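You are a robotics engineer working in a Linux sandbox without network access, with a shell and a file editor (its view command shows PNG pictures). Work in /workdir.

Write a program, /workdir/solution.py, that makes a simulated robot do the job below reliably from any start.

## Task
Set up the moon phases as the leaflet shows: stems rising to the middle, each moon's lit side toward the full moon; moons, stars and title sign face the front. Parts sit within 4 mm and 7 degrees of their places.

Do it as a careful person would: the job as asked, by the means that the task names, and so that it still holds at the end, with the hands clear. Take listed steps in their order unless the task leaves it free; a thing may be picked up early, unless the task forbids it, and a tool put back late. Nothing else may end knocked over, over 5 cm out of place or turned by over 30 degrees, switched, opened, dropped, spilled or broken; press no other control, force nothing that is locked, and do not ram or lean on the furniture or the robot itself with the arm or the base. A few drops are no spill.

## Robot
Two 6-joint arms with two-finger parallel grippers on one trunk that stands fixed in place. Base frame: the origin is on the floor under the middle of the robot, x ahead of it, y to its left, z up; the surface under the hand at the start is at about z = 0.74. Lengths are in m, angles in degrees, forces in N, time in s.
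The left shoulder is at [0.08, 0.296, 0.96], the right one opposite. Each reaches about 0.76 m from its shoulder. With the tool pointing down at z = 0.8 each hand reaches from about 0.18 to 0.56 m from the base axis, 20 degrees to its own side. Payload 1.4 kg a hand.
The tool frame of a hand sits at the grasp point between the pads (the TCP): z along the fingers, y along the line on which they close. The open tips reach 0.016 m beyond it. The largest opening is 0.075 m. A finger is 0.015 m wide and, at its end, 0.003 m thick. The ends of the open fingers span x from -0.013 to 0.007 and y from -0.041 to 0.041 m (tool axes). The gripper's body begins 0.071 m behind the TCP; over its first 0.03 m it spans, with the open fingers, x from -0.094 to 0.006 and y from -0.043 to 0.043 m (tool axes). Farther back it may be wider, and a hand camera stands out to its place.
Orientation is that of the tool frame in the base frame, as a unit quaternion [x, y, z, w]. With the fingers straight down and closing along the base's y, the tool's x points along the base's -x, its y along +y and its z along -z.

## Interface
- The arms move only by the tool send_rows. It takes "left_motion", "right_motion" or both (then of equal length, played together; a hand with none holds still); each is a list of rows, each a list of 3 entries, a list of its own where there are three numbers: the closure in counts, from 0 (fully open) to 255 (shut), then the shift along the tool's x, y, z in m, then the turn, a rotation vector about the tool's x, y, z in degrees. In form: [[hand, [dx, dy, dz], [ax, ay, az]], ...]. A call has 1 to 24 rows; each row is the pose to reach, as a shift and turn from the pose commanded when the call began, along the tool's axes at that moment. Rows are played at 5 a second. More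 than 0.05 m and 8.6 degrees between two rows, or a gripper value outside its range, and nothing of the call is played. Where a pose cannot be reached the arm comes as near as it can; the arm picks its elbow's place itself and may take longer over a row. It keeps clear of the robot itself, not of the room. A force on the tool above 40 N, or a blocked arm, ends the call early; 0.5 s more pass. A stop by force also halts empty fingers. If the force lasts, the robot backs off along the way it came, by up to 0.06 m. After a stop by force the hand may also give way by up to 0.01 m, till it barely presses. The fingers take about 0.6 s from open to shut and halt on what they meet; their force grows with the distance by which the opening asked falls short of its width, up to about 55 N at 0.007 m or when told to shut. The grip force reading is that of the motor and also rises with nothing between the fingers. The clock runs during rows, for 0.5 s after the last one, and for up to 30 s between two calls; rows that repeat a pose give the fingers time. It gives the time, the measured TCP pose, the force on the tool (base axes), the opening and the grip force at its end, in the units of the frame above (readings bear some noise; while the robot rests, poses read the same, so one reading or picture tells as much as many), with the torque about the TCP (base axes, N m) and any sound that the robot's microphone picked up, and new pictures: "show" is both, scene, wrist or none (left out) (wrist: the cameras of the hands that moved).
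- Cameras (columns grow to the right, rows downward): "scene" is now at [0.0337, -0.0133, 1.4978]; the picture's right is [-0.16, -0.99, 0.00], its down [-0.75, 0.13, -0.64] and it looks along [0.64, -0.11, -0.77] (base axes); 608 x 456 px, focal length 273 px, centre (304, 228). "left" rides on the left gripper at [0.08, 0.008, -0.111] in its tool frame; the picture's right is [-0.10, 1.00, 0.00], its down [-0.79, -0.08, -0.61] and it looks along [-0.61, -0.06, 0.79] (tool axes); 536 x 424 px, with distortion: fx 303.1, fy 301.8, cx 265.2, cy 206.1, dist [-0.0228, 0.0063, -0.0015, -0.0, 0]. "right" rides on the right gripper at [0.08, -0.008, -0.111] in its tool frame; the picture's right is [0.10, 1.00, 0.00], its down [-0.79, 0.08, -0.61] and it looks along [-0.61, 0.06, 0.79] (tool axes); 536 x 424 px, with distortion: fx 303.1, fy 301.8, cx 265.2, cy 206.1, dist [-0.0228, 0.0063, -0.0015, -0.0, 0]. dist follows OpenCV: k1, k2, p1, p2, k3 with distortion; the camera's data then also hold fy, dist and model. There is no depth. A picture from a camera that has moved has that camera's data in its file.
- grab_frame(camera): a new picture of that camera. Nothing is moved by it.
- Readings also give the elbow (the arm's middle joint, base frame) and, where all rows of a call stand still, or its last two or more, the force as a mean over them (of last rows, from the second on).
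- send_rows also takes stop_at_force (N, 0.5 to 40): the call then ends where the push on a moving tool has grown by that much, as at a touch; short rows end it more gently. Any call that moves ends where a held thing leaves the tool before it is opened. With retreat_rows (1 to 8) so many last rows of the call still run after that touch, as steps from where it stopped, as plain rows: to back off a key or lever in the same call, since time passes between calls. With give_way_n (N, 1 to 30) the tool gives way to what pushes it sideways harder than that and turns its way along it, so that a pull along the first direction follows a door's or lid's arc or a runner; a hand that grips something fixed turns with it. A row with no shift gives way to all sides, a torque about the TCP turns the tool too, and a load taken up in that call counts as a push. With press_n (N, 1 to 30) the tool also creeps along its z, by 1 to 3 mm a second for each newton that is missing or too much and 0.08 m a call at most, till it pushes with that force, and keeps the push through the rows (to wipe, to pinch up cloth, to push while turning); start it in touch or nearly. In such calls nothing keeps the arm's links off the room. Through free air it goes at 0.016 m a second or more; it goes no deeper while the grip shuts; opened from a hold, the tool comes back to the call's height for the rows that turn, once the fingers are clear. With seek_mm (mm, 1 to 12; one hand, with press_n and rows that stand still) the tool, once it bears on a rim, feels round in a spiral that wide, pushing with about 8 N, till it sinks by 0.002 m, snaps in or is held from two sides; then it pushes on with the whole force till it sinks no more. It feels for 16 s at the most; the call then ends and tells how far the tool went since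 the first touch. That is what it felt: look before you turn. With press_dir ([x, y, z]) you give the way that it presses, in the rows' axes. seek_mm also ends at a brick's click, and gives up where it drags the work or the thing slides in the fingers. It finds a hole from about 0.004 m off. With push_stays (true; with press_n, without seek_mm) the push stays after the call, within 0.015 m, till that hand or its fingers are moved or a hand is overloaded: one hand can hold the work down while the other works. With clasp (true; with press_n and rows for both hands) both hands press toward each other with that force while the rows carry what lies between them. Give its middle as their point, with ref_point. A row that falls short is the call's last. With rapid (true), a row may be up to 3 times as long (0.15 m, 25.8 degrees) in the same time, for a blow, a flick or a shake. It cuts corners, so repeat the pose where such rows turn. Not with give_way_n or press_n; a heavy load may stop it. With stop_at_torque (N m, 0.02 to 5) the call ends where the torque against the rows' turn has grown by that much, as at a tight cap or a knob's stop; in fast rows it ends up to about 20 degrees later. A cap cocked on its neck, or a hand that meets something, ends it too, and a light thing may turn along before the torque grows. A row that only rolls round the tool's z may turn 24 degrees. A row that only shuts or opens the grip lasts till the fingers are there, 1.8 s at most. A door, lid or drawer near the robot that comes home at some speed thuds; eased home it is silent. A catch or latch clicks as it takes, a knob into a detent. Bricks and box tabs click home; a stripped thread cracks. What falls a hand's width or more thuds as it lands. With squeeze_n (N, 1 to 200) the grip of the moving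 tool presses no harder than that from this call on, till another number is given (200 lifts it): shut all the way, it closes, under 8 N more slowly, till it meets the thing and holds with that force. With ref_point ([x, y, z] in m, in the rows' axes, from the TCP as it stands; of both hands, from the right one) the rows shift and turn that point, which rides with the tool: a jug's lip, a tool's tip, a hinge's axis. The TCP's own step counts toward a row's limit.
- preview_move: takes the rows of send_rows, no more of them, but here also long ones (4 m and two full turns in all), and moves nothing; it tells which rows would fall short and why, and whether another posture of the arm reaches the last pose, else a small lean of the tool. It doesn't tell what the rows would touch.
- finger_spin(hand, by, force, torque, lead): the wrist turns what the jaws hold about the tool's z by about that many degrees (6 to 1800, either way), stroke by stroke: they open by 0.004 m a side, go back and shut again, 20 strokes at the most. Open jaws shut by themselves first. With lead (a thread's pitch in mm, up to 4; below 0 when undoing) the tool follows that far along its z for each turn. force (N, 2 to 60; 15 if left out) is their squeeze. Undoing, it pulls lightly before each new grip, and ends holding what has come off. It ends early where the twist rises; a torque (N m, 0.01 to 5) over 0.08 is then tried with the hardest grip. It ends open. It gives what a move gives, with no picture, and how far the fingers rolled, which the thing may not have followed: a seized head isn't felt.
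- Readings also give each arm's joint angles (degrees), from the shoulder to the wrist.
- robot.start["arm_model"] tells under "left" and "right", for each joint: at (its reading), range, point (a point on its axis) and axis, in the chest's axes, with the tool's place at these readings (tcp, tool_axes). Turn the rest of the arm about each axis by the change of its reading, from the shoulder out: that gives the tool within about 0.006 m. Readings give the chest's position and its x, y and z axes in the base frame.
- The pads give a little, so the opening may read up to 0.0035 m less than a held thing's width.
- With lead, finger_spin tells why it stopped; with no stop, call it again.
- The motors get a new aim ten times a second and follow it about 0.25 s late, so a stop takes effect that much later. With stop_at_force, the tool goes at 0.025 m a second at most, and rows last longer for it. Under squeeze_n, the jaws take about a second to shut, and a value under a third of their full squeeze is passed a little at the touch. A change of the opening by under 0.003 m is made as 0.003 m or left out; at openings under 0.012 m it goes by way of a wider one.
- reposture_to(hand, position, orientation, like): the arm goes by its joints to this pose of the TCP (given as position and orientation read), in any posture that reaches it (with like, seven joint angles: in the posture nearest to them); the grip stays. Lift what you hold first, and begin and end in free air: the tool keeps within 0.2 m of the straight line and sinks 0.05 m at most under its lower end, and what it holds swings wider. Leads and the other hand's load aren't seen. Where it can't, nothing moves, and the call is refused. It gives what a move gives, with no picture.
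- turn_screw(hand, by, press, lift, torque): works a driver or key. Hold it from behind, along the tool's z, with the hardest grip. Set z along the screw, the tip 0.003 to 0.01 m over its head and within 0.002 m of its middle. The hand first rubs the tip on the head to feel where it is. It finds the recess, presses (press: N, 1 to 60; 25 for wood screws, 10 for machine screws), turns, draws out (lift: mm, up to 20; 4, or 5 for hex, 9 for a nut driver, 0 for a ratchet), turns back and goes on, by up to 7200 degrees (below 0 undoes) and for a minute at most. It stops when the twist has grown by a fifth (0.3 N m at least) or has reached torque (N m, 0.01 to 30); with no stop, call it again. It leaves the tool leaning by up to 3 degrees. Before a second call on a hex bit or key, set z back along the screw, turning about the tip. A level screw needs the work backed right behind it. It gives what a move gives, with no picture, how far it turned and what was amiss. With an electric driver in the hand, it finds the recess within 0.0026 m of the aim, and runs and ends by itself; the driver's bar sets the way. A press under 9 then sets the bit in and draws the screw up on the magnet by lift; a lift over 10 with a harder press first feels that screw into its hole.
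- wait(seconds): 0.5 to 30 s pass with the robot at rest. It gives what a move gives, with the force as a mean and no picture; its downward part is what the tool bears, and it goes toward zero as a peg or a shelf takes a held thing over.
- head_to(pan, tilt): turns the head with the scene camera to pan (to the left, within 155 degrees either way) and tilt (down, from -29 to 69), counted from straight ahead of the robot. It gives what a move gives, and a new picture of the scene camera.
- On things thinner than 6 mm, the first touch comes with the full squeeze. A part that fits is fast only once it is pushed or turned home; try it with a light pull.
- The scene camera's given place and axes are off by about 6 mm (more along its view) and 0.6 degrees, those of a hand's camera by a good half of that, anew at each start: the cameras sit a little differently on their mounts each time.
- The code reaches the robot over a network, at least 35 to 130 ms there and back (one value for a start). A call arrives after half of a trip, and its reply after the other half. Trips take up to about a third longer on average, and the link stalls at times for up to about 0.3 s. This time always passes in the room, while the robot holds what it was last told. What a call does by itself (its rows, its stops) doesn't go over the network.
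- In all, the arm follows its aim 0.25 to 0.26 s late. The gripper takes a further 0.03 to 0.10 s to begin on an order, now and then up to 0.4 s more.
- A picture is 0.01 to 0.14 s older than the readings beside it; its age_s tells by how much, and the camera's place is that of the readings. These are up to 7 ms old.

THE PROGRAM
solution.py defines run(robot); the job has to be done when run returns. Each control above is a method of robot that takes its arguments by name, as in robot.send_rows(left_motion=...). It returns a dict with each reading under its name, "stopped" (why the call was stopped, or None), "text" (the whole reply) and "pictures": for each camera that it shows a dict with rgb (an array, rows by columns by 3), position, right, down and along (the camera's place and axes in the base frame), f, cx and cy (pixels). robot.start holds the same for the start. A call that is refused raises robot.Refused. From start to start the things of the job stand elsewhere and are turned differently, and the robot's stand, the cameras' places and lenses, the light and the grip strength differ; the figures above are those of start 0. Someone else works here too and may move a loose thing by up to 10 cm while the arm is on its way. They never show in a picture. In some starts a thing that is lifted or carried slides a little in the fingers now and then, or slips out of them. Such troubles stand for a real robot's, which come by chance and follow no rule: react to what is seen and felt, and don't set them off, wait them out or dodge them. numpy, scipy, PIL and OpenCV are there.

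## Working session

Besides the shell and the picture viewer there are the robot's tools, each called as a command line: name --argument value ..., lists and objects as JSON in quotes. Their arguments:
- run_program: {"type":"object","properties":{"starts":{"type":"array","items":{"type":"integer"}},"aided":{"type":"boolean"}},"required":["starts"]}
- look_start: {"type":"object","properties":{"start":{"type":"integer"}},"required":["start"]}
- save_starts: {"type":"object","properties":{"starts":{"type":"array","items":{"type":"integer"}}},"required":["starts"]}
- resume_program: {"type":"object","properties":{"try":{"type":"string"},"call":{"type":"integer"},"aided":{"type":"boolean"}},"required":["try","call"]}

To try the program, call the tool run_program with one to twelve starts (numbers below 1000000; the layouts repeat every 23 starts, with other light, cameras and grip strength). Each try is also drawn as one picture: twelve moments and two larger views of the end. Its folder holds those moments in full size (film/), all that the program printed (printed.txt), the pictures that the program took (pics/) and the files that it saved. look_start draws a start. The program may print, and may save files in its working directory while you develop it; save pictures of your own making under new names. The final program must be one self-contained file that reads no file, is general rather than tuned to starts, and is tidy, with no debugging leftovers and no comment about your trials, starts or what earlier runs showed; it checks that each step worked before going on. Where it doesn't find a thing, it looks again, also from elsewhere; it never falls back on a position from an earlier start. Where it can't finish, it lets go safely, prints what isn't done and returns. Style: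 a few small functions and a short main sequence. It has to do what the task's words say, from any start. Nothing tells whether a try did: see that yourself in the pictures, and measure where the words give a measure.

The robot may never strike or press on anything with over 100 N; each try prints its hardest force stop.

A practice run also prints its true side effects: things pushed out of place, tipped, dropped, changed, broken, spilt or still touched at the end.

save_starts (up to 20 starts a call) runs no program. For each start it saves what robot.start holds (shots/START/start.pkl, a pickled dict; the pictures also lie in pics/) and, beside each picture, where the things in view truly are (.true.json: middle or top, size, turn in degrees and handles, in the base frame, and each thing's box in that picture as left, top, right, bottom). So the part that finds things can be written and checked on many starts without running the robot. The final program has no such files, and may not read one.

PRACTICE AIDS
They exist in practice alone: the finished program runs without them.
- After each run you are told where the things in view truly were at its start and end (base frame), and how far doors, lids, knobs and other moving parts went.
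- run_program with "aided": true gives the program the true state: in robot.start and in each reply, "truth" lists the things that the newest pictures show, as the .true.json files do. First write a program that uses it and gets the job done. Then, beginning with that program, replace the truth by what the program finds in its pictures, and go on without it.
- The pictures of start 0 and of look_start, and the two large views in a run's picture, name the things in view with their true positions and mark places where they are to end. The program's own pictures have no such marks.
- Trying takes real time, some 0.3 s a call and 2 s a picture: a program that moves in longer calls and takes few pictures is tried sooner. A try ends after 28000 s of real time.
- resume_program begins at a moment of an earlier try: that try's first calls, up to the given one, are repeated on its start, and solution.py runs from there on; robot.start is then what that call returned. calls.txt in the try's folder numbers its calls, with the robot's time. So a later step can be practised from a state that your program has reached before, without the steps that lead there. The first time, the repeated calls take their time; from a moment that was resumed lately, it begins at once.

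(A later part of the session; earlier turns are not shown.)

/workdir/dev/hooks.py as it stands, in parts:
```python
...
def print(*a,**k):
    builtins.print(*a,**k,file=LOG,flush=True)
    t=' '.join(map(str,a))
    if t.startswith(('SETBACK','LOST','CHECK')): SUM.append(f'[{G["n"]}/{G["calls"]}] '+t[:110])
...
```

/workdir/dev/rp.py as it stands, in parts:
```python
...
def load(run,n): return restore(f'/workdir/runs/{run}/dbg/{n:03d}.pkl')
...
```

```bash
cd /workdir && cat src/e_arm.py src/f_plan.py; ls runs/067_start246; cat dev/sol_whole.py
```

```text
# ---------------------------------------------------------------- one arm

class Arm:
    """An arm whose readings are corrected by what its camera sees.

    error holds six joint offsets and a shift that lead from the read pose to the true one.
    lag is how far the joints trail their aim.
    """

    def __init__(self, robot, kit, name):
        self.robot, self.kit, self.name, self.side = robot, kit, name, 1 if name == "left" else -1
        self.note(robot.start)
        self.aim, self.gap, self.lag, self.error = self.read, OPEN, np.zeros(6), np.zeros(9)
        self.usual, self.wood, self.last_fix = np.zeros(9), None, np.zeros(3)
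        self.doubt = np.diag(np.r_[1, 1.5, 1.5, 2, 2, 2.5, 0.012, 0.012, 0.004] ** 2)
        self.mount = inv(self.read) @ Shot(robot.start["pictures"][name]).camera

    def note(self, reply):
        self.read = pose(Rotation.from_quat(reply[self.name + "_orientation"]), reply[self.name + "_position"])
        self.opening = reply[self.name + "_finger_gap"]

    def corrected(self, error):
        return shift(*error[6:]) @ tool_pose(self.side, joints(self.side, self.read) + error[:6])

    @property
    def pose(self):
        return self.corrected(self.error)

    @property
    def held(self):
        return next((part for part in self.kit.parts if part.on is self), None)

    @property
    def rest(self):
        return np.array([22 * self.side, -15, 95, 80, 0, 0])

    @property
    def parked(self):
        return abs(joints(self.side, self.pose) - self.rest).max() < 6

    def ease(self, T):
        """Degrees to the nearest joint limit; the stretched elbow counts as a wide limit."""
        q = joints(self.side, shift(*-self.usual[6:]) @ T) - self.usual[:6]
        return np.minimum(np.minimum(q - JOINT_LOW, JOINT_HIGH - q).min(-1), (q[..., 2] - 24) / 2.5)

    def obstacles(self):
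        hull = np.vstack(finger_corners(self.other.opening) + [BODY_POINTS])
        return np.vstack([self.kit.cloud(self.held), put(self.other.pose, hull)])

    def clearance(self, T, gap, cloud, load=None):
        """Clearance of the hand at T, of its wrist and of its forearm."""
        balls = np.vstack(link_balls(self.side, T)[1:3])
        gaps = cdist(cloud[cloud[:, 2] > balls[:, 2].min() - 0.09], balls[:, :3]) - balls[:, 3]
        return min(clearance(T, gap, cloud, load), gaps.min(initial=1) + 0.004)

    def room(self, T, gap, cloud, load=None):
        """Clearance at T, also from the other arm, even if that draws back."""
        others = [(self.other.side, self.other.pose @ shift(z=-back)) for back in (0, 0.05)]
        return min(self.clearance(T, gap, cloud, load), min(arm_gap((self.side, T), other) for other in others) - 0.015)

    def learn(self, true_pose):
        """Kalman step that makes the corrected pose agree with the one that the camera gave."""
        self.doubt += np.diag(np.r_[[0.2] * 6, [0.002] * 3] ** 2)
        for _ in range(2):
            now = self.pose
            J = np.stack([between(now, self.corrected(self.error + step)) for step in np.eye(9) * 1e-4], 1) / 1e-4
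            gain = self.doubt @ J.T @ inv(J @ self.doubt @ J.T + np.eye(6) * 1e-10)
            self.error = self.error + gain @ between(now, true_pose)
        self.doubt -= gain @ J @ self.doubt

    def joints_for(self, T):
        return joints(self.side, shift(*-self.error[6:]) @ T) - self.error[:6] - self.lag

    def rows(self, aims):
        """The aims as rows; their turns go on steadily past a half turn."""
        rows, last = [], np.zeros(3)
        for step in (between(self.aim, T) for T in aims):
            angle = np.degrees(step[3:])
            last = min(angle, angle * (1 - 360 / (norm(angle) + 1e-9)), key=lambda way: norm(way - last))
            rows.append([int(round(255 * (1 - self.gap / OPEN))), step[:3].tolist(), last.tolist()])
        return {self.name + "_motion": rows}

    def can_play(self, aims):
        return "fall short" not in self.robot.preview_move(**self.rows(aims[::-(1 + len(aims) // 24)][::-1]))["text"]

    def play(self, aims, gap=None):
        """Sends a list of aims as rows. A stop or a pose out of reach is a setback."""
        self.gap = self.gap if gap is None else min(gap, OPEN)
        for first in range(0, len(aims), 20):
            try:
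                reply = self.robot.send_rows(**self.rows(aims[first:first + 20]))
            except self.robot.Refused as refusal:
                raise Setback(f"{self.name} arm: {refusal}") from None
            self.note(reply)
            self.aim = aims[first:first + 20][-1]
            trouble = reply["stopped"] or "out of reach" in reply["text"] and "a pose is out of reach"
            if self.held and (self.opening < 0.0015 or "left the tool" in reply["text"]):
                trouble = f"the {self.held.name} has slipped out"
                self.held.lose()
            if trouble:
                self.aim, self.lag = self.read, np.zeros(6)
                raise Setback(f"{self.name} arm: {trouble}")

    def ramp(self, q, step=0.035, twist=7):
        """Aims on the joints' straight way to each of the joint vectors q in turn."""
        aims, last = [], joints(self.side, self.aim)
        for goal in q:
            probes = [tool_pose(self.side, last + (goal - last) * k / 8) for k in range(9)]
            moves = np.array([between(a, b) for a, b in zip(probes, probes[1:])])
            count = 1 + int(8 * max(norm(moves[:, :3], axis=1).max() / step,
                                    np.degrees(norm(moves[:, 3:], axis=1).max()) / twist))
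            aims += [tool_pose(self.side, last + (goal - last) * (k + 1) / count) for k in range(count)]
            last = goal
        return aims

    def glide(self, *path, step=0.012, gap=None):
        """Short moves through the given poses."""
        aims = self.ramp([self.joints_for(T) for T in path], step, 5)
        self.play(aims + aims[-1:], gap)

    def sidle(self, goal):
        """A short move that ends with the unloaded joints turning the same way each time, so that their play is alike."""
        q = self.joints_for(goal)
        aims = self.ramp([q + SIDLE, q], 0.012, 5)
        self.play(aims + aims[-1:])

    def rest_here(self):
        """Takes the present lag as given, so that the next move starts from where the hand truly is."""
        self.lag = joints(self.side, self.read) - joints(self.side, self.aim)

    def relax(self):
        """Aims at where the hand is, so that it pushes no more."""
        self.lag = np.zeros(6)
        self.play(self.ramp([joints(self.side, self.read)], 0.008, 3))

    def settle(self, goal, tip, tolerance=0.0006):
        """Comes down onto a pose with every joint moving the same way each time, till the tip is there."""
        for trust in (1, 0.6, 0.5, 0.4, 0.4, 0.4):
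            q, lag = self.joints_for(goal), self.lag
            rise = self.joints_for(shift(z=0.008) @ goal) - q
            back = rise + np.r_[0.6, 0.5 * np.sign(rise[1:4]), 0.9, 0.9]
            self.play(self.ramp([q + back * share for share in (1, 1, 0.65, 0.35, 0.15, 0.05, 0, 0)]))
            if norm((self.aim - self.read)[:3, 3]) > 0.025:
                raise Setback(f"something is in the {self.name} hand's way")
            self.rest_here()
            miss = put(self.pose, tip) - put(goal, tip)
            if norm(miss[:2]) < tolerance and abs(miss[2]) < 0.002:
                return
            self.lag = lag + trust * (self.lag - lag)

    def fingers(self, gap):
        self.play([self.aim] * 3, gap)

    def draw_up(self, height):
        """Lifts a held part straight out of its seat, easing it round so that it does not jam."""
        start, lead = self.pose, 0.0
        while self.pose[2, 3] < start[2, 3] + height:
            if lead > 0.035:
                raise Setback(f"the {self.held.name} is stuck")
            was, rock = self.pose[2, 3], 0.002 * (lead > 0.018)
            drift = (start - self.pose)[:2, 3] / 2
            self.play([shift(*drift * k / 4 + rock * np.array(way), 0.0015 * k) @ self.aim
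                       for k, way in enumerate(((1, 1), (-1, 1), (-1, -1), (0, 0)), 1)])
            lead += 0.006 - (self.pose[2, 3] - was)
        self.rest_here()

    def retreat(self):
        """Stops pushing and draws back: upward with a load, else along the opened fingers."""
        with suppress(Setback):
            self.relax()
            if self.held:
                self.draw_up(0.025)
            elif not self.parked:
                self.fingers(max(self.gap, self.opening + SPARE))
                self.glide(self.pose @ shift(z=-0.035))

    def way_room(self, way, gap, cloud, load):
        """How much more room than needed there is on a way through joint vectors; less is needed near its ends."""
        legs = [a + (b - a) * k for a, b in zip(way, way[1:]) for k in span(0, 1, 3 / (abs(b - a).max() + 3))]
        poses = [tool_pose(self.side, q) for q in legs]
        needed = [min(0.03, 0.004 + 0.25 * min(norm((T - end)[:3, 3]) for end in (poses[0], poses[-1]))) for T in poses]
        return min(self.room(T, gap, cloud, load) - need for T, need in zip(poses, needed))

    def way_to(self, goal, gap):
        """Aims for a longer way, with the shoulder raised as far as it takes to keep clear of everything."""
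        self.lag, held = np.zeros(6), self.held
        cloud, load = self.obstacles(), held and put(held.local, held.points[::3])
        start, end = joints(self.side, self.pose), joints(self.side, goal)
        lifts, rise = sorted(itertools.product((0, 8, 16, 28, 42), repeat=2), key=sum), np.array([0, -1, 0, 0.7, 0, 0])
        best, detours = (-1, None), np.random.default_rng(0).normal(0, 9, (2 * len(lifts), 2, 6))
        for (up, down), (out, back) in zip(lifts * 3, [(0, 0)] * len(lifts) + list(detours)):
            way = [start, *np.clip([start + out + up * rise, end + back + down * rise], WAY_LOW, JOINT_HIGH - 4), end]
            room = self.way_room(way, max(self.opening, gap or 0), cloud, load)
            if room > best[0]:
                aims = self.ramp([np.clip(self.joints_for(tool_pose(self.side, q)), JOINT_LOW, JOINT_HIGH) for q in way[1:]])
                if self.can_play(aims):
                    best = room, aims + aims[-1:]
                    chosen = way
            if best[0] >= -0.008 * np.any(out):
                break
        if -1 < best[0] < -0.002: print("   tight way", self.name, round(best[0], 3), self.why(chosen, max(self.opening, gap or 0), cloud, load))
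        return best[1]

    def travel(self, *goals, gap=None):
        """Goes to the first of the goals to which there is a way."""
        for goal in goals:
            aims = self.way_to(goal, gap)
            if aims:
                return self.play(aims, gap)
        raise Blocked(f"the {self.name} arm finds no way")

    def park(self):
        """Raises the hand out of the head camera's view and out of the other arm's way."""
        if not self.parked:
            self.travel(tool_pose(self.side, self.rest))

    def look(self):
        """A new picture, placed by the corrected pose. A stretched arm is given time to come to rest."""
        if joints(self.side, self.read)[2] < 32:
            self.note(self.robot.wait(seconds=1.5))
        reply = self.robot.grab_frame(camera=self.name)
        shot = Shot(reply["pictures"][self.name])
        shot.camera = self.pose @ self.mount
        return shot

    def view_of(self, part, frame, low=0.0):
        """Edge model, about a frame that rides with the part, of what hands and neighbours leave in view of it."""
        to_part, to_frame = inv(frame) @ part.pose, inv(frame)
        solids = [(to_frame @ p.pose, faces) for p in self.kit.parts if p.known for faces in p.cores]
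        for arm in (self, self.other):
            sides = [arm.pose @ np.diag([1, sign, 1, 1]) @ shift(y=arm.opening / 2) for sign in (1, -1)]
            solids += [(to_frame @ T, faces) for T in sides for faces in FINGER_FACES] + [(to_frame @ arm.pose, BODY_FACES[0])]
        return lambda eye: unhidden(moved(to_part, part.edges(put(inv(to_part), eye), low)), eye, solids)

    def find_fingers(self):
        """Corrects the camera's mount by the outline of the open fingers; tells whether it found them."""
        ends = [(ends + [0, self.opening / 2, 0]) * [1, sign, 1] for ends in FINGER_OUTLINE for sign in (1, -1)]
        outline = np.vstack([line(*pair, min(0.003, norm(pair[1] - pair[0]) / 4)) for pair in ends])
        seen, quality = search(self.look(), lambda eye: outline, self.pose, [0.005] * 3 + [0.35] * 3, 20,
                               zooms=span(0.91, 1.09, 0.03))
        if quality > 0.75:
            self.mount = inv(seen) @ self.pose @ self.mount
        return quality > 0.75

    def past_hands(self, shot):
        """A picture without what the hands and their loads cover."""
        for arm in (self, self.other):
            load = [put(arm.held.local, solid) for solid in arm.held.solids] if arm.held else []
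            shot = shot.without(arm.pose, finger_corners(arm.opening) + BODY[:1] + load)
        return shot

    def locate(self, board, wide=False):
        """Takes a picture, fits a board in it and corrects the arm's pose, and the picture's, by it."""
        shot, model = self.look(), self.kit.model(board)
        middle = shift(*put(inv(board.pose), self.pose[:3, 3]))

        def about_hand(eye):
            return moved(inv(middle), model(put(middle, eye)))
        way_since = norm(middle[:3, 3] - self.last_fix)
        guess, spread = board.pose @ middle, np.array([0.01, 0.01, 0.01, 2, 2, 3]) * min(0.25 + way_since / 0.15, 1)
        seen, quality = search(self.past_hands(shot), about_hand, guess, spread, 70 if wide else 30, span(-4, 4, 2), (0.95, 1, 1.05))
        self.quality = quality
        if quality < 0.36:
            raise Setback(f"the {board.name} is not where it was")
        self.learn(guess @ inv(seen) @ self.pose)
        shot.camera, self.last_fix = self.pose @ self.mount, put(inv(board.pose), self.pose[:3, 3])
        return shot


# ---------------------------------------------------------------- choosing grips


def comfort(arm, poses, gap, cloud, load=None):
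    """1 or more where the poses are easy to reach and have room, 0 or less where they cannot be had."""
    score = min(arm.ease(np.array(poses)).min() / 10, 1.3)
    for T in poses:
        if score > 0:
            score = min(score, (arm.clearance(T, gap, cloud, load) + 0.002) / 0.011)
    return score


def blindness(arm, T, spot, cloud):
    """A penalty for a spot that the hand's camera would not see well."""
    camera = T @ arm.mount
    ray = put(inv(camera), spot)
    P = put(inv(camera), cloud)
    share = P @ ray / (ray @ ray)
    ahead = (share > 0) & (share < 1 - 0.02 / norm(ray))
    free = norm(P - share[:, None] * ray, axis=1)[ahead].min(initial=1)
    return max(0, np.degrees(np.arctan2(-ray[1], ray[2])) - 27) / 6 + max(0, 0.012 - free) / 0.012


def near(cloud, T, radius=0.3):
    return cloud[norm(cloud - T[:3, 3], axis=1) < radius]


def way_in(T):
    return [T @ shift(z=-back) for back in (0, 0.02, 0.045)]


def pick_options(arm, part, grip, width, cloud):
    """The best comfort with which a part can be lifted in this grip, and the part's turn for it."""
    options = []
    for yaw in range(0, 360, 10) if part.period == 0 else [0]:
        T = part.pose @ turn("z", yaw) @ grip
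        score = comfort(arm, way_in(T) + [shift(z=0.03) @ T], width + SPARE, cloud)
        if score > 0:
            score *= 1 - 0.5 * min(blindness(arm, T, put(T, [0, 0, 0.02]), cloud), 1)
        options.append((score - 0.002 * abs(joints(arm.side, T)[4:]).sum(), yaw))
    return max(options)


def place_options(arm, part, grip, width, cloud):
    """The best merit with which a part can be set in, and by how much it is then turned from its place."""
    options, place = [], arm.kit.stand.pose @ part.place
    for yaw in [0] if part.lean else range(-180, 180, 10):
        T = place @ turn("z", yaw) @ turn("x", part.lean) @ grip
        over = shift(z=part.depth + 0.015) @ T
        score = comfort(arm, way_in(T) + [over], width + SPARE, cloud)
        if score > 0:
            left = abs(wrap(yaw, part.period)) if part.period else 0
            hidden = blindness(arm, shift(z=part.depth + 0.004) @ T, put(place, [0, 0, part.depth - 0.004]), cloud)
            score -= min(hidden, 1) + 0.25 * (left > 0) + left / 400 + 0.002 * abs(joints(arm.side, T)[4:]).sum()
        else:
            score = -3 + min(arm.ease(np.array([T, over])).min() / 10, clearance(T, width + SPARE, cloud) / 0.005, 0)
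        options.append((score, yaw))
    return max(options)


def plan_transfer(arms, part):
    """The arm, grip, width and turn that take a part to its place most comfortably."""
    kit, best = arms[0].kit, (-3, None)
    cloud = kit.cloud(part)
    here, there = near(cloud, part.pose), near(kit.cloud(part, part.stem), kit.stand.pose @ part.place)
    for arm, (grip, width) in itertools.product(arms, part.grips):
        picking, pick_yaw = pick_options(arm, part, grip, width, here)
        if picking > 0:
            placing = place_options(arm, part, grip, width, there)[0]
            merit = (min(picking, placing) + 0.3 * (picking + placing) - lean_of(grip @ turn("y", 180)) / 150
                     - grip[2, 3] * 2 - part.misgiving(arm, grip))
            if merit > best[0]:
                best = merit, (arm, grip, width, pick_yaw)
    if best[1] is None:
        raise Blocked(f"no grip takes the {part.name} to its place")
    arms[0].merit = best[0]
    return best[1]


def plan_twist(arms, part, angle):
    """The arm, grip and swing that turn a part in its seat by the angle, or as far toward it as can be."""
    cloud, best = near(arms[0].kit.cloud(part, part.stem), part.pose), (-9, None)
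    for arm, (grip, width) in itertools.product(arms, part.grips):
        start = min(comfort(arm, way_in(part.pose @ grip), width + SPARE, cloud), 1)
        hidden = min(blindness(arm, part.pose @ grip, put(part.pose, [0, 0, part.middle]), cloud), 1)
        for total in (angle, angle - part.period * np.sign(angle)):
            score = start
            for swing in span(0, total, 10)[1:]:
                if score > 0:
                    score = min(score, comfort(arm, way_in(part.pose @ turn("z", swing) @ grip), width + SPARE, cloud))
                left = abs(wrap(angle - swing, part.period))
                merit = (score - 0.4 * (left > 1) - left / 90 - abs(swing) / 900 - 0.3 * hidden
                         - lean_of(grip @ turn("y", 180)) / 150 - 5 * width - part.misgiving(arm, grip))
                if score > 0 and left < max(0.9 * abs(angle), 1) and merit > best[0]:
                    best = merit, (arm, grip, width, swing)
    if best[1] is None:
        raise Blocked(f"no grip turns the {part.name} to the front")
    arms[0].merit = best[0]
    return best[1]
calls.txt
dbg
film
film.png
pics
printed.txt
solution.py
exec(open('/workdir/dev/lib.py').read()); exec(open('/workdir/dev/hooks.py').read())
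def run(robot):
    G['job']=Job(Spy(robot)); whole(G['job'])
```

```bash
cd /workdir && cat dev/hooks.py; grep -h "sign" runs/067_start242/dbg/log.txt | cut -c1-260 | head -20; ls runs/067_start242/dbg | head -40
```

```text
import os,time,copy
os.makedirs('dbg',exist_ok=True)
G=dict(calls=0,n=0,im=None,shot=None,job=None)
def _log(self,tag,v):
    v=np.array(v); print(f'  [{G["n"]}]',self.name[0],tag,np.round(np.r_[v[:3]*1000,np.degrees(v[3:])],1))
Arm.log=_log
def _gs(self): return {k:v for k,v in self.__dict__.items() if k!='robot' and (k!='first_sight' or G.get('full'))}
Thing.__getstate__=lambda s:{k:v for k,v in s.__dict__.items() if 'grips' not in k and k not in('tried','failed')}
Arm.__getstate__=_gs; Job.__getstate__=_gs
def dump(name):
    import types
    mod=types.ModuleType('moonlib'); sys.modules['moonlib']=mod
    for c in (Arm,Job,Kit,Board,Thing,Stem,Star,Moon,Sign,Shot): c.__module__='moonlib'; setattr(mod,c.__name__,c)
    G['full']=name and not name[0].isdigit()
    if name: pickle.dump(G['job'],open(f'dbg/{name}.pkl','wb'))
_picture=Arm.look
def picture(self):
    s=_picture(self); G['n']+=1; G['job'].last=(self.name,G['calls'],{k:v for k,v in s.__dict__.items() if k not in('rgb','free','likely')}); dump(f'{G["n"]:03d}')
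    while len(G['ims'])>2: _write(G['ims'].pop(0))
    G['ims'].append(dict(n=G['n'],rgb=s.rgb,im=canvas(s,2)[:640].copy(),txt=[f'{G["n"]}{self.name[0]} call {G["calls"]}'],last=None)); return s
Arm.look=picture
COL=[(0,255,0),(0,0,255),(255,0,255),(255,255,0),(0,255,255)]
def _write(e):
    _commit(e); im=cv2.rotate(e['im'],cv2.ROTATE_180)
    for k,t in enumerate(e['txt']): cv2.putText(im,t,(3+(k>0)*170+70*k,22),0,0.7,COL[(k-1)%5],2)
    cv2.imwrite(f'dbg/{e["n"]:03d}.jpg',im,[1,88])
def _commit(e):
    if e['last']:
        key,s,T,E,q=e['last']; draw(e['im'],s,T,E,2,COL[(len(e['txt'])-1)%5]); e['txt'].append('%.2f'%q); e['last']=None
def flush():
    while G['ims']: _write(G['ims'].pop(0))
G['ims']=[]
_fit=fit
def fit(views,model,T,spread,*a,**k):
    r=_fit(views,model,T,spread,*a,**k)
    for s in views:
        for e in G['ims']:
            if e['rgb'] is s.rgb:
                if e['last'] and e['last'][0] is not model: _commit(e)
                if e['last'] is None or r[1]>e['last'][4]:
                    E=model(s.eye(r[0])); ok=sample(s.free,s.pixels(r[0],E[:,:3])[:,None])[:,0]>0
                    e['last']=(model,copy.copy(s),r[0],E[ok],r[1])
    return r
_locate=Arm.locate
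def locate(self,board,*a,**k):
    p=self.pose
    try: return _locate(self,board,*a,**k)
    finally:
        d=between(p,self.pose); print(f'  [{G["n"]}]',self.name[0],board.name,'q %.2f'%self.quality,np.round(np.r_[(self.pose-p)[:3,3]*1000,np.degrees(d[3:])],1))
Arm.locate=locate
class Spy:
    def __init__(s,r): s.r=r; s.start=r.start; s.Refused=r.Refused; G['calls']=0; G['truth']={}
    def __getattr__(s,n):
        def f(**k):
            o=getattr(s.r,n)(**k); G['calls']+=1; G['o']=o
            if n=='grab_frame' and o.get('truth'): G['truth'][k['camera']+'0']=G['truth'].get(k['camera'],[]); G['truth'][k['camera']]=o['truth']
            if n=='send_rows':
                t=[l for l in o['text'].split('\n') if not l.startswith(('clock','left_','right_','chest','head pan')) and 'joints allow' not in l and not l.startswith('stops so far')]
                if t: print('TEXT',G['calls'],' | '.join(t)[:400])
            return o
        return f
def restore(path,robot=None):
    dump(None); job=pickle.load(open(path,'rb')); old=job.kit; kit=job.kit=Kit()
    job.robot=robot
    A,B=old.boards+old.parts,kit.boards+kit.parts
    for a,b in zip(A,B): b.local=a.local; b.on=B[A.index(a.on)] if a.on in A else a.on; b.passing=getattr(a,'passing',False); b.last_seen=getattr(a,'last_seen',None); b.seats=[(B[A.index(x)],l) for x,l in getattr(a,'seats',[])]
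    kit.leaflet.__dict__.update(old.leaflet.__dict__)
    for a in job.arms: a.robot=robot; a.kit=kit; a.__dict__.setdefault('usual',a.error.copy()); a.__dict__.setdefault('last_fix',np.zeros(3))
    job.arms[0].other,job.arms[1].other=job.arms[::-1]
    for a in job.arms if robot and 'left_position' in robot.start else []:
        r=a.read; a.note(robot.start)
        if norm((r-a.read)[:3,3])>0.004: a.aim=a.read@inv(r)@a.aim; print('SETBACK resync',a.name)
    G['job']=job; return job
import builtins
SUM=[]; LOG=open('dbg/log.txt','w')
def print(*a,**k):
    builtins.print(*a,**k,file=LOG,flush=True)
    t=' '.join(map(str,a))
    if t.startswith(('SETBACK','LOST','CHECK')): SUM.append(f'[{G["n"]}/{G["calls"]}] '+t[:110])
def check(job):
    seen=[]
    for a in job.arms: seen+=job.robot.grab_frame(camera=a.name).get('truth',[])
    if not seen: return
    a=job.arms[1]; job.arms[0].park(); spot=put(job.kit.stand.pose,[0.1,-0.02,0.02])
    look_from(a,spot,yaw_of(job.kit.stand.pose)+90,0,0.19); seen+=job.robot.grab_frame(camera=a.name).get('truth',[])
    st=[t for t in seen if t['name']=='slate stand'][0]; S=upright(*st['centre'][:2],TABLE,st['yaw']); out=[]
    for p in job.kit.parts:
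        mid={Stem:lambda:p.length/2,Moon:lambda:0.0295,Star:lambda:0.028,Sign:lambda:0.014}[type(p)]()
        key={Stem:'stem',Moon:p.name,Star:'star',Sign:'sign'}[type(p)]; want=put(S@p.place,[0,0,mid])
        c=[t for t in seen if key in t['name'] and 'rack' not in t['name']]
        if not c: out.append(p.name+' unseen'); continue
        t=min(c,key=lambda t:norm(t['centre']-want)); d=norm(t['centre']-want)*1000
        y=wrap(t['yaw']-st['yaw'],360 if p is job.kit.sign else 180) if p.period else 0
        if d>2.5 or abs(y)>3 or t['tilt']>2: out.append(f'{p.name} {d:.1f}mm yaw {y:.0f} tilt {t["tilt"]}')
    print('CHECK',out or 'all fine')
def finish():
    flush(); dump('end'); builtins.print('\n'.join(SUM[-12:]))
_set_part=Job.set_part
def set_part(self,p):
    dump(f'c{G["calls"]}')
    if G.get('only') is not None and self.kit.parts.index(p) not in G['only']: raise StopIteration
    print('PART',G['calls'],self.kit.parts.index(p),p.name); return _set_part(self,p)
Job.set_part=set_part
def whole(job,fresh=True):
    try:
        if fresh: job.prepare()
        for aside in (0,25,-25):
            job.build(); job.persist(job.inspect,aside)
            if not job.undone(): break
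        check(job)
        job.withdraw()
        if job.undone(): print('LOST undone',job.undone())
    except Setback as e: print('LOST',e)
    except StopIteration: pass
    finally: finish()
G['drop']={}
_play=Arm.play
def play(self,aims,gap=None):
    p=self.held; i=p and self.kit.parts.index(p)
    if p and i in G['drop'] and sys._getframe(2).f_code.co_name=='insert' and sys._getframe(1).f_code.co_name=='travel':
        k=max(1,int(G['drop'].pop(i)*len(aims))); _play(self,aims[:k]); p.lose(); _play(self,[self.aim]*5,self.opening+0.006)
        raise Setback(f'dev drop of {p.name} from {(p.last_seen[:3,3]*1000).round()}')
    return _play(self,aims,gap)
Arm.play=play
_find_near=find_near
def find_near(arm,part,*a):
    n=G['n']; r=_find_near(arm,part,*a); key={Stem:'stem',Moon:part.name,Star:'star',Sign:'sign'}[type(part)]
    for t in G['truth'].get(arm.name,[]):
        if key in t['name'] and 'rack' not in t['name'] and t['tilt']>8: print('      TRUE',t['name'],np.array(t['centre'])*1000,t['tilt'])
    return r
def _why(self,way,width,cloud,load):
    legs=[(i+k,a+(b-a)*k) for i,(a,b) in enumerate(zip(way,way[1:])) for k in span(0,1,0.1)]
    c,t,T=min(((clearance(tool_pose(self.side,q),width,cloud,load),t,tool_pose(self.side,q)) for t,q in legs),key=lambda x:x[0])
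    names={'fix':np.vstack(FIXTURES),'hand':put(self.other.pose,np.vstack(finger_corners(self.other.opening)+[BODY_POINTS]))}
    names.update({p.name:put(p.pose,p.points) for p in self.kit.boards+self.kit.parts+[self.kit.leaflet] if p.known and p is not self.held})
    return 'clear %.3f at %.1f arms %.3f'%(c,t,min(arm_gap((self.side,tool_pose(self.side,q)),(self.other.side,self.other.pose)) for t,q in legs))+' '+min(names,key=lambda n:clearance(T,width,names[n],load))+' in '+sys._getframe(2).f_code.co_name
Arm.why=_why

def true_error(kit,p):
    seen=sum([v for k,v in G['truth'].items() if k[-1]!='0' or p.on is kit.stand],[]) if G.get('truth') else []
    st=[t for t in seen if t['name']=='slate stand']
    key={Stem:'stem',Moon:p.name,Star:'star',Sign:'sign'}[type(p)]
    c=[t for t in seen if key in t['name'] and 'rack' not in t['name']]
    if not st or not c: return ''
    S=upright(*st[0]['centre'][:2],TABLE,st[0]['yaw'])
    mid={Stem:lambda:p.length/2,Moon:lambda:0.0295,Star:lambda:0.028,Sign:lambda:0.014}[type(p)]()
    mine=put(inv(kit.stand.pose)@p.pose,[0,0,mid]); t=min(c,key=lambda t:norm(put(inv(S),t['centre'])-mine))
    return f"TRUE {p.name} {((put(inv(S),t['centre'])-mine)*1000).round(1)} tilt {t['tilt']} vs {lean_of(p.pose):.1f}"
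_measure_held=measure_held
def measure_held(arm,*a,**k):
    r=_measure_held(arm,*a,**k); t=true_error(arm.kit,arm.held)
    if t: print('     ',t)
    return r

def adopt(robot):
    r=Spy(robot); o=r.wait(seconds=0.5); o['pictures']={n:r.grab_frame(camera=n)['pictures'][n] for n in ('left','right')}; r.start=o
    job=G['job']=Job(r)
    for p in job.kit.parts: p.on,p.local=job.kit.stand,p.place; p.seats=[(job.kit.stand,p.place)]
    job.survey(); job.calibrate(); job.first_sight=job.survey(); dump(f'c{G["calls"]}'); return job
PART 991 16 title sign
title sign left 0.004 tilt 10 [-0.02  0.    0.03] 0 0.8645812335330265
      TRUE title sign [-0.   0.4  0.2] tilt 10 vs 10.0
  [310] l final title sign [-0.4 -0.3 -0.7 -1.5  0.  -0. ]
CHECK ['half moon 1.5mm yaw 0 tilt 4', 'half moon 2.1mm yaw 0 tilt 4', 'crescent moon 2.0mm yaw 0 tilt 4', 'crescent moon 2.3mm yaw 1 tilt 3', 'star 390.3mm yaw -1 tilt 0', 'title sign unseen']
001.jpg
001.pkl
002.jpg
002.pkl
003.jpg
003.pkl
004.jpg
004.pkl
005.jpg
005.pkl
006.jpg
006.pkl
007.jpg
007.pkl
008.jpg
008.pkl
009.jpg
009.pkl
010.jpg
010.pkl
011.jpg
011.pkl
012.jpg
012.pkl
013.jpg
013.pkl
014.jpg
014.pkl
015.jpg
015.pkl
016.jpg
016.pkl
017.jpg
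017.pkl
018.jpg
018.pkl
019.jpg
019.pkl
020.jpg
020.pkl
```

```bash
cd /workdir && grep -H "title sign" runs/06[0-7]*/dbg/log.txt | grep -v PART | grep "TRUE\|final\|CHECK" | sed 's/runs.//; s/.dbg.log.txt//; s/  */ /g' | sed 's/CHECK.*title/CHECK title/' | cut -c1-130 | tail -60; grep -il sign shots/*/pics/*.true.json shots/*/*.true.json 2>/dev/null | head
```

```text
067_start246: TRUE title sign [432. 92. 750.] 88
067_start246: TRUE title sign [432. 92. 750.] 88
067_start246: TRUE title sign [426. 90. 750.] 88
067_start246: TRUE title sign [426. 90. 750.] 88
067_start246: TRUE title sign [426. 90. 750.] 88
067_start246: TRUE title sign [426. 90. 750.] 88
067_start246: TRUE title sign [426. 90. 750.] 88
067_start246: TRUE title sign [426. 90. 750.] 88
067_start246: TRUE title sign [421. 85. 742.] 90
067_start246: TRUE title sign [421. 85. 742.] 90
067_start246: TRUE title sign [421. 85. 742.] 90
067_start246: TRUE title sign [421. 85. 742.] 90
067_start246: TRUE title sign [421. 85. 742.] 90
067_start246: TRUE title sign [421. 85. 742.] 90
067_start246: TRUE title sign [421. 85. 742.] 90
067_start246: TRUE title sign [421. 85. 742.] 90
067_start246: TRUE title sign [421. 85. 742.] 90
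067_start246: TRUE title sign [421. 85. 742.] 90
067_start246: TRUE title sign [421. 85. 742.] 90
067_start246: TRUE title sign [421. 85. 742.] 90
067_start246: TRUE title sign [421. 85. 742.] 90
067_start246: TRUE title sign [421. 85. 742.] 90
067_start246: TRUE title sign [421. 85. 742.] 90
067_start246: TRUE title sign [421. 85. 742.] 90
067_start246: TRUE title sign [421. 85. 742.] 90
067_start246: TRUE title sign [421. 85. 742.] 90
067_start246: TRUE title sign [421. 85. 742.] 90
067_start246: TRUE title sign [421. 85. 742.] 90
067_start246: TRUE title sign [421. 85. 742.] 90
067_start246: TRUE title sign [421. 85. 742.] 90
067_start246: TRUE title sign [421. 85. 742.] 90
067_start246: TRUE title sign [421. 85. 742.] 90
067_start246: TRUE title sign [421. 85. 742.] 90
067_start246: TRUE title sign [421. 85. 742.] 90
067_start246: TRUE title sign [421. 85. 742.] 90
067_start246: TRUE title sign [421. 85. 742.] 90
067_start246: TRUE title sign [421. 85. 742.] 90
067_start246: TRUE title sign [421. 85. 742.] 90
067_start246: TRUE title sign [421. 85. 742.] 90
067_start246: TRUE title sign [421. 85. 742.] 90
067_start246: TRUE title sign [421. 85. 742.] 90
067_start246: TRUE title sign [421. 85. 742.] 90
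067_start246: TRUE title sign [421. 85. 742.] 90
067_start246: TRUE title sign [421. 85. 742.] 90
067_start246: TRUE title sign [421. 85. 742.] 90
067_start246: TRUE title sign [421. 85. 742.] 90
067_start246: TRUE title sign [421. 85. 742.] 90
067_start246: TRUE title sign [421. 85. 742.] 90
067_start246: TRUE title sign [421. 85. 742.] 90
067_start246: TRUE title sign [421. 85. 742.] 90
067_start246: TRUE title sign [421. 85. 742.] 90
067_start246: TRUE title sign [421. 85. 742.] 90
067_start246: TRUE title sign [421. 85. 742.] 90
067_start246: TRUE title sign [421. 85. 742.] 90
067_start246: TRUE title sign [421. 85. 742.] 90
067_start246:CHECK title sign 155.1mm yaw 15 tilt 90']
067_start247: [305] l final title sign [ 0.2 0. 1. -0.9 0. -0. ]
067_start247: [321] l final title sign [ 0.6 -0.1 -0.2 -2.4 0. 0. ]
067_start247: [337] l final title sign [ 0.7 -0.3 -0.4 -3.2 0. 0. ]
067_start247:CHECK title sign 1.4mm yaw 0 tilt 7']
shots/20/pics/000_left.true.json
shots/20/pics/000_right.true.json
shots/20/pics/000_scene.true.json
shots/22/pics/000_left.true.json
shots/22/pics/000_right.true.json
shots/22/pics/000_scene.true.json
shots/50/pics/000_left.true.json
shots/50/pics/000_right.true.json
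shots/50/pics/000_scene.true.json
```

```bash
cd /workdir && grep -H "title sign" runs/06[0-7]*/dbg/log.txt | grep -v "PART\|start246" | grep "final\|CHECK" | sed 's/runs.//; s/.dbg.log.txt//; s/  */ /g' | sed 's/CHECK.*title/CHECK title/' | cut -c1-110 | tail -42; python - <<E
import json,glob
for f in glob.glob('shots/*/pics/*.true.json'):
    j=json.load(open(f))
    L=j if isinstance(j,list) else [x for v in j.values() if isinstance(v,list) for x in v if isinstance(x,dict)]
    for t in L:
        if 'title' in t.get('name',''): print(f,str(t)[:250])
E
```

```text
060_start12: [401] l final title sign [ 0.8 0.1 -1.3 -1.4 0.1 -0. ]
060_start12: [479] l final title sign [ 0.9 0.2 -1.4 -1.3 0.1 -0. ]
060_start12: [515] l final title sign [ 0.9 0.3 -1.3 -1. 0. 0.1]
065_start231: [316] l final title sign [ 0.6 -0.1 -0.3 -2.8 -0. -0. ]
065_start231:CHECK title sign unseen']
065_start232: [319] l final title sign [ 0.2 0.1 -1. -3.6 -0. -0.1]
065_start232:CHECK title sign unseen']
065_start234: [410] l final title sign [-0.5 0.1 -1.7 -4.4 -0. -0.1]
065_start234: [422] l final title sign [-0.5 -0. -1.2 -4. -0.1 -0. ]
065_start234:CHECK title sign unseen']
065_start236: [316] l final title sign [ 0.5 -0.1 -1.1 -3.6 0.1 0.1]
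065_start236:CHECK title sign unseen']
065_start238: [287] l final title sign [ 0.7 0.1 -0.9 -3.6 -0. -0.1]
065_start238:CHECK title sign unseen']
065_start240: [326] l final title sign [ 0.3 -0.2 -1.8 -4.6 0. 0. ]
065_start240:CHECK title sign unseen']
067_start237: [356] l final title sign [ 0.1 0.1 -0.8 -3.3 0. -0.1]
067_start237:CHECK title sign 1.0mm yaw 0 tilt 7']
067_start242: [310] l final title sign [-0.4 -0.3 -0.7 -1.5 0. -0. ]
067_start242:CHECK title sign unseen']
067_start243: [317] l final title sign [ 0.2 0. -1.1 -3.4 -0.1 0. ]
067_start243: [327] l final title sign [ 0.2 0. -1.3 -3.7 -0.1 -0. ]
067_start243:CHECK title sign 1.3mm yaw 0 tilt 7']
067_start245: [471] l final title sign [-0.7 0.3 -1.1 -0.3 -0. -0.1]
067_start245: [505] l final title sign [-0.6 0.6 -1.3 0.1 -0. 0. ]
067_start247: [305] l final title sign [ 0.2 0. 1. -0.9 0. -0. ]
067_start247: [321] l final title sign [ 0.6 -0.1 -0.2 -2.4 0. 0. ]
067_start247: [337] l final title sign [ 0.7 -0.3 -0.4 -3.2 0. 0. ]
067_start247:CHECK title sign 1.4mm yaw 0 tilt 7']
shots/22/pics/000_scene.true.json {'name': 'title sign', 'centre': [0.349, 0.028, 0.76], 'size': [0.1, 0.004, 0.028], 'yaw': -87.0, 'tilt': 0, 'foot_top_z': [0.746, 0.774], 'box': [282, 263, 318, 268]}
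shots/22/pics/000_right.true.json {'name': 'title sign', 'centre': [0.349, 0.028, 0.76], 'size': [0.1, 0.004, 0.028], 'yaw': -87.0, 'tilt': 0, 'foot_top_z': [0.746, 0.774]}
shots/22/pics/000_left.true.json {'name': 'title sign', 'centre': [0.349, 0.028, 0.76], 'size': [0.1, 0.004, 0.028], 'yaw': -87.0, 'tilt': 0, 'foot_top_z': [0.746, 0.774], 'box': [72, 130, 142, 148]}
shots/20/pics/000_scene.true.json {'name': 'title sign', 'centre': [0.487, -0.071, 0.76], 'size': [0.1, 0.004, 0.028], 'yaw': -114.0, 'tilt': 0, 'foot_top_z': [0.746, 0.774], 'box': [295, 168, 322, 179]}
shots/20/pics/000_right.true.json {'name': 'title sign', 'centre': [0.487, -0.071, 0.76], 'size': [0.1, 0.004, 0.028], 'yaw': -114.0, 'tilt': 0, 'foot_top_z': [0.746, 0.774], 'box': [455, 197, 514, 233]}
shots/20/pics/000_left.true.json {'name': 'title sign', 'centre': [0.487, -0.071, 0.76], 'size': [0.1, 0.004, 0.028], 'yaw': -114.0, 'tilt': 0, 'foot_top_z': [0.746, 0.774]}
shots/50/pics/000_scene.true.json {'name': 'title sign', 'centre': [0.374, -0.109, 0.76], 'size': [0.1, 0.004, 0.028], 'yaw': -121.0, 'tilt': 0, 'foot_top_z': [0.746, 0.774], 'box': [348, 231, 375, 254]}
shots/50/pics/000_right.true.json {'name': 'title sign', 'centre': [0.374, -0.109, 0.76], 'size': [0.1, 0.004, 0.028], 'yaw': -121.0, 'tilt': 0, 'foot_top_z': [0.746, 0.774], 'box': [470, 131, 530, 187]}
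shots/50/pics/000_left.true.json {'name': 'title sign', 'centre': [0.374, -0.109, 0.76], 'size': [0.1, 0.004, 0.028], 'yaw': -121.0, 'tilt': 0, 'foot_top_z': [0.746, 0.774], 'box': [-18, 149, -11, 157]}
```

```bash
cd /workdir && cat dev/sol_sign.py dev/sol_sign2.py; grep -n "SPARE\b" src/a_geom.py | head -3; sed -n '/title sign left\|title sign right/,$p' runs/067_start243/dbg/log.txt | grep -v " q 0" | sed 's/  */ /g' | cut -c1-120 | head -70
```

```text
exec(open('/workdir/dev/lib.py').read()); exec(open('/workdir/dev/hooks.py').read())
_cloud=Kit.cloud
def ghost(self,*skip):
    return np.vstack([_cloud(self,*skip)]+[put(self.stand.pose@p.place,p.points) for p in self.parts[:-1]])
VAR={'0':((-3,1.5,6.5,3),(-3,1.5,-4,3),(-3,-10,-5,3),(9,-8,-6,3),(8,-6,-13,-1)),
     '1':((-2.5,2,5,1.5),(-2.5,2,-6,1.5),(9,2,-7,1.5),(7,2,-9,-1),(4,-8,-9,-1),(0,-5,-13,0)),
     '2':((-2.5,1.5,5,1.5),(-2.5,1.5,-5,1.5),(-2.5,-5,-5,1.5),(10,-2,-6,1),(8,-4,-10,-1),(-6,-5,-10,0),(8,-5,-11,0),(0,-5,-13,0)),
     '3':((-2,1.5,4,0.5),(-2,1.5,-7,0.5),(9,0,-8,0.5),(-8,0,-9,0),(8,-6,-10,0),(-8,-6,-11,0),(0,-5,-13,0))}
def attempt(arm,sign,stages):
    s=1 if inv(sign.local)[0,3]<0 else -1
    def at(x, y, z, pitch):
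        return turn("x", -sign.lean) @ shift(s*x / 1000, y / 1000, z / 1000) @ turn("y", s*pitch) @ turn("x", sign.lean)
    align(arm, sign, 0, at(*stages[0]))
    mouth, to_tool = entrance(arm.kit, sign, 0), inv(sign.local)
    for stage in stages[1:]:
        arm.glide(mouth @ at(*stage) @ to_tool, step=0.003)
        arm.log("slot", between(mouth @ turn("x", -sign.lean), sign.pose))
    seen = measure_held(arm, both_views(arm), 0.005)
    ends = put(inv(arm.kit.stand.pose @ sign.place) @ sign.pose, [(-0.05, 0, 0), (0.05, 0, 0)])
    return seen,(ends*1000).round(1).ravel(),true_error(arm.kit,sign)[16:]
def run(robot):
    job=G['job']=Job(Spy(robot)); kit=job.kit; sign=kit.sign
    try:
        job.survey(); job.calibrate(); job.survey(); job.persist(job.bring_stand); Kit.cloud=ghost; dump(f'c{G["calls"]}')
        pick(job.arms,sign); arm=sign.on; mouth=entrance(kit,sign,0); builtins.print(arm.name,inv(sign.local)[:3,3])
        arm.travel(mouth @ shift(z=0.02) @ inv(sign.local)); arm.locate(kit.stand); watch(arm.other,put(mouth,[0,0,0.005])); dump(f'c{G["calls"]}')
        for k in '0123'*3:
            print('VARIANT',k); r=attempt(arm,sign,VAR[k]); builtins.print(k,*r)
            arm.draw_up(mouth[2,3]+0.012-sign.pose[2,3])
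    finally: finish()
exec(open('/workdir/dev/lib.py').read()); exec(open('/workdir/dev/hooks.py').read())
_cloud=Kit.cloud
def ghost(self,*skip):
    return np.vstack([_cloud(self,*skip)]+[put(self.stand.pose@p.place,p.points) for p in self.parts[:-1]])
A=np.array(((-1,1.5,5,1),(-1,1.5,-3,1),(16,0,-3,1),(10,-6,-5,0),(-15,-4,-6,0),(15,-4,-7,0),(-10,-5,-9,0),(0,-5,-13,0)))
VAR={str(k):A+[x,y,0,0] for k,(x,y) in enumerate(((0,0),(2.5,0),(-2.5,0),(0,2),(0,-2),(1.5,1),(-1.5,-1)))}
def attempt(arm,sign,stages):
    s=1 if inv(sign.local)[0,3]<0 else -1
    def at(x, y, z, pitch):
        return turn("x", -sign.lean) @ shift(s*x / 1000, y / 1000, z / 1000) @ turn("y", s*pitch) @ turn("x", sign.lean)
    align(arm, sign, 0, at(*stages[0]))
    mouth, to_tool = entrance(arm.kit, sign, 0), inv(sign.local)
    for stage in stages[1:]:
        arm.glide(mouth @ at(*stage) @ to_tool, step=0.003)
        arm.log("slot", between(mouth @ turn("x", -sign.lean), sign.pose))
    if len(stages)==1:
        o=arm.robot.send_rows(**arm.rows([arm.aim]*3),press_n=4,seek_mm=4,press_dir=(inv(arm.aim)[:3,:3]@[0,0,-1]).tolist()); arm.note(o); arm.aim=arm.read; arm.lag=np.zeros(6)
        arm.log("slot", between(mouth @ turn("x", -sign.lean), sign.pose))
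    seen = measure_held(arm, both_views(arm), 0.005)
    ends = put(inv(arm.kit.stand.pose @ sign.place) @ sign.pose, [(-0.05, 0, 0), (0.05, 0, 0)])
    return seen,(ends*1000).round(1).ravel(),true_error(arm.kit,sign)[16:]
def run(robot):
    job=restore(PKL,Spy(robot)); kit=job.kit; sign=kit.sign; Kit.cloud=ghost
    try:
        if sign.on not in job.arms:
            pick(job.arms,sign); arm=sign.on; mouth=entrance(kit,sign,0); builtins.print(arm.name,inv(sign.local)[:3,3])
            arm.travel(mouth @ shift(z=0.02) @ inv(sign.local)); arm.locate(kit.stand); watch(arm.other,put(mouth,[0,0,0.005])); dump(f'c{G["calls"]}')
        arm=sign.on; mouth=entrance(kit,sign,0)
        for k in ORDER:
            print('VARIANT',k); r=attempt(arm,sign,VAR[k]); builtins.print(k,*r)
            if k!='0': arm.draw_up(mouth[2,3]+0.012-sign.pose[2,3])
        release(arm,sign,0.004,True); builtins.print(between(sign.place,sign.local)*1000,true_error(kit,sign))
    finally: finish()
23:SPARE = 0.008
title sign right 0.004 tilt 10 [ 0.02 -0. 0.03] 0 0.8091546577026804
 [294] r grasp [-2.4 -0.9 26.4 -0.5 0.2 -0.1]
 [295] r grasp [ 0.9 -0.2 -1.4 -0.7 0.3 -0.2]
 opening 0.0034
 [296] r in hand [ 1.1 -0.6 -1.6 -1.6 0.3 0.1]
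 place 0
 merits [(array([77., 91., 50., 75.]), np.float64(36.0)), (array([77., 91., 50., 75.]), np.float64(36.0))] [ 0. -0. 0.]
 [299] r hand [0.85 0.67 0.69] 91.0 [ 0.1 0. 0.1 -0.1 0.3 -0.1]
 [299] r align [ 4.8 -2.4 14.6 -1.2 0.2 1.2]
 merits [(array([73., 92., 61., 72.]), np.float64(44.0))] [0. 0. 0.]
 [301] r hand [0.79 0.85 0.73] 92.0 [-0. -0. 0. 0. 0. 0.]
 [301] r align [-0.3 0.8 0.8 0.3 0.3 -0.1]
 [301] r slot [ 1.9 0.2 -0.8 11.9 -1.1 0.1]
 [301] r slot [-0.4 -1.8 -2.5 11.2 -3.3 0. ]
 [301] r slot [-0.8 -1.8 -2.3 12.2 -1.9 -0.1]
 [301] r slot [ 0.7 0.3 -1.4 12.9 1.9 0.4]
 [301] r slot [-2.2 -2.4 0.4 11.8 -1.4 0.1]
 [301] r slot [ 0. -0. -2.5 12.5 -0.2 0. ]
 merits [(array([64., 79., 52., 62.]), np.float64(38.0))] [0. 0. 0.]
 [303] r hand [0.81 0.83 0.74] 79.0 [ 0.1 0. -0.2 0. -0.1 -0. ]
 ends [-48.87 0.7 3.36 51.04 -0.18 7.44]
 merits [(array([76., 89., 52., 74.]), np.float64(39.0)), (array([76., 89., 52., 74.]), np.float64(39.0))] [ 0. 0. -0.]
 [305] r hand [0.85 0.71 0.68] 89.0 [ 0. -0. 0. -0. 0. -0.]
 [305] r align [ 2. -0.9 9.8 -1.3 -2.5 -0.1]
 merits [(array([76., 91., 53., 74.]), np.float64(38.0))] [ 0. -0. 0.]
 [307] r hand [0.83 0.72 0.75] 91.0 [ 0. 0. -0.1 -0. 0. -0. ]
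 [307] r align [-0.2 1.3 1. 0.3 0.1 0.3]
 merits [(array([76., 90., 51., 73.]), np.float64(38.0))] [ 0. -0. 0.]
 [309] r hand [0.84 0.7 0.76] 90.0 [ 0.1 0. -0.1 0. 0. -0. ]
 [309] r align [ 0.8 0.1 1.6 0.2 0.1 -0.1]
 [309] r slot [ 0.4 -0.4 -3.5 11.9 -0.9 0.3]
 [309] r slot [-1.8 -1.9 -2.3 11.3 -3.4 0.3]
 [309] r slot [-1.9 -1.9 -3.3 12.3 -2. -0. ]
 [309] r slot [ 0.3 0.9 -4.8 13.1 1.8 0.3]
 [309] r slot [-2.3 -2.1 -2.9 12.1 -1.7 -0.2]
 [309] r slot [-0.7 -0.6 -5.1 12.9 -0.1 0.1]
 merits [(array([57., 77., 53., 62.]), np.float64(34.0))] [ 0. 0. -0.]
 [311] r hand [0.74 0.85 0.75] 77.0 [ 0. 0. -0. -0. -0. -0.]
 ends [-48.15 0.77 2.7 51.83 0.42 4.91]
 [313] r stands [ 0.1 -0. -1.1 -2.1 -0.1 0.1]
 [317] l final full moon [-0.1 0.3 -0.1 1.5 0.1 0.9]
 TRUE full moon [-0.6 0.5 -0.9] tilt 0 vs 1.5 off 0.6475287420997164
 [317] l final gibbous moon [ 0.3 -0.7 -0.7 -0.9 -0.6 -0.5]
 TRUE gibbous moon [-0.6 0.1 -0.3] tilt 0 vs 1.1 off 0.1465346616608881
 [317] l final gibbous moon [ 0.1 0.1 0. 1.8 0.6 -2.3]
 TRUE gibbous moon [-0. 1.6 -1. ] tilt 0 vs 1.9 off 1.1703925096946015
 [317] l final half moon [-0.1 -0.4 -0. -1.5 3.4 2.4]
 TRUE half moon [-0. 0. 0.1] tilt 4 vs 3.7 off 2.1206667394576857
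 [317] l final half moon [-0.2 0.1 0.2 1.7 3.5 -2.7]
 TRUE half moon [-0.3 1.2 -0.1] tilt 3 vs 3.9 off 2.2409472556024705
 [317] l final crescent moon [-0.6 -0.4 -0.2 -0.9 2.8 2.2]
 TRUE crescent moon [-0.8 -1. 0.2] tilt 3 vs 2.9 off 1.1863818823279793
 [317] l final crescent moon [ 0.6 -0.1 0.1 1.2 5.1 -0.2]
 TRUE crescent moon [ 0.1 1.8 -0. ] tilt 6 vs 5.2 off 3.961616359748913
 [317] l final star [ -0.1 0. 0.4 0.5 -0.8 178.8]
 TRUE star [389.4 -0.5 -0.4] tilt 0 vs 0.6 off 0.37112555261470365
 [317] l final star [ 0.1 0.1 0.2 -0.8 0.1 -179.8]
 TRUE star [-0.9 -0.8 -0.2] tilt 0 vs 0.5 off 0.48926043789417856
 [317] l final title sign [ 0.2 0. -1.1 -3.4 -0.1 0. ]
 off 0.9059616312443118
 lit full moon 0.0 0.0
 lit gibbous moon 37.74600222123375 -32.10583841395301
 lit gibbous moon 43.67671813790506 -38.652225675148365
 lit half moon 89.9696436088046 -35.87162694166541
 lit half moon 97.52503708489769 -64.06714586000109
 lit crescent moon 148.17646587521574 109.30893380735444
 lit crescent moon 146.58204905802188 129.65905071443092
PART 1100 13 crescent moon
 twist crescent moon left 0.009 tilt 25 [-0. 0. 0.06] 0.18891515166680506 0.18891515166680506 0.7881234276092591
 [319] l grasp [-0.3 -0.8 30. 0. 0.3 -1. ]
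```

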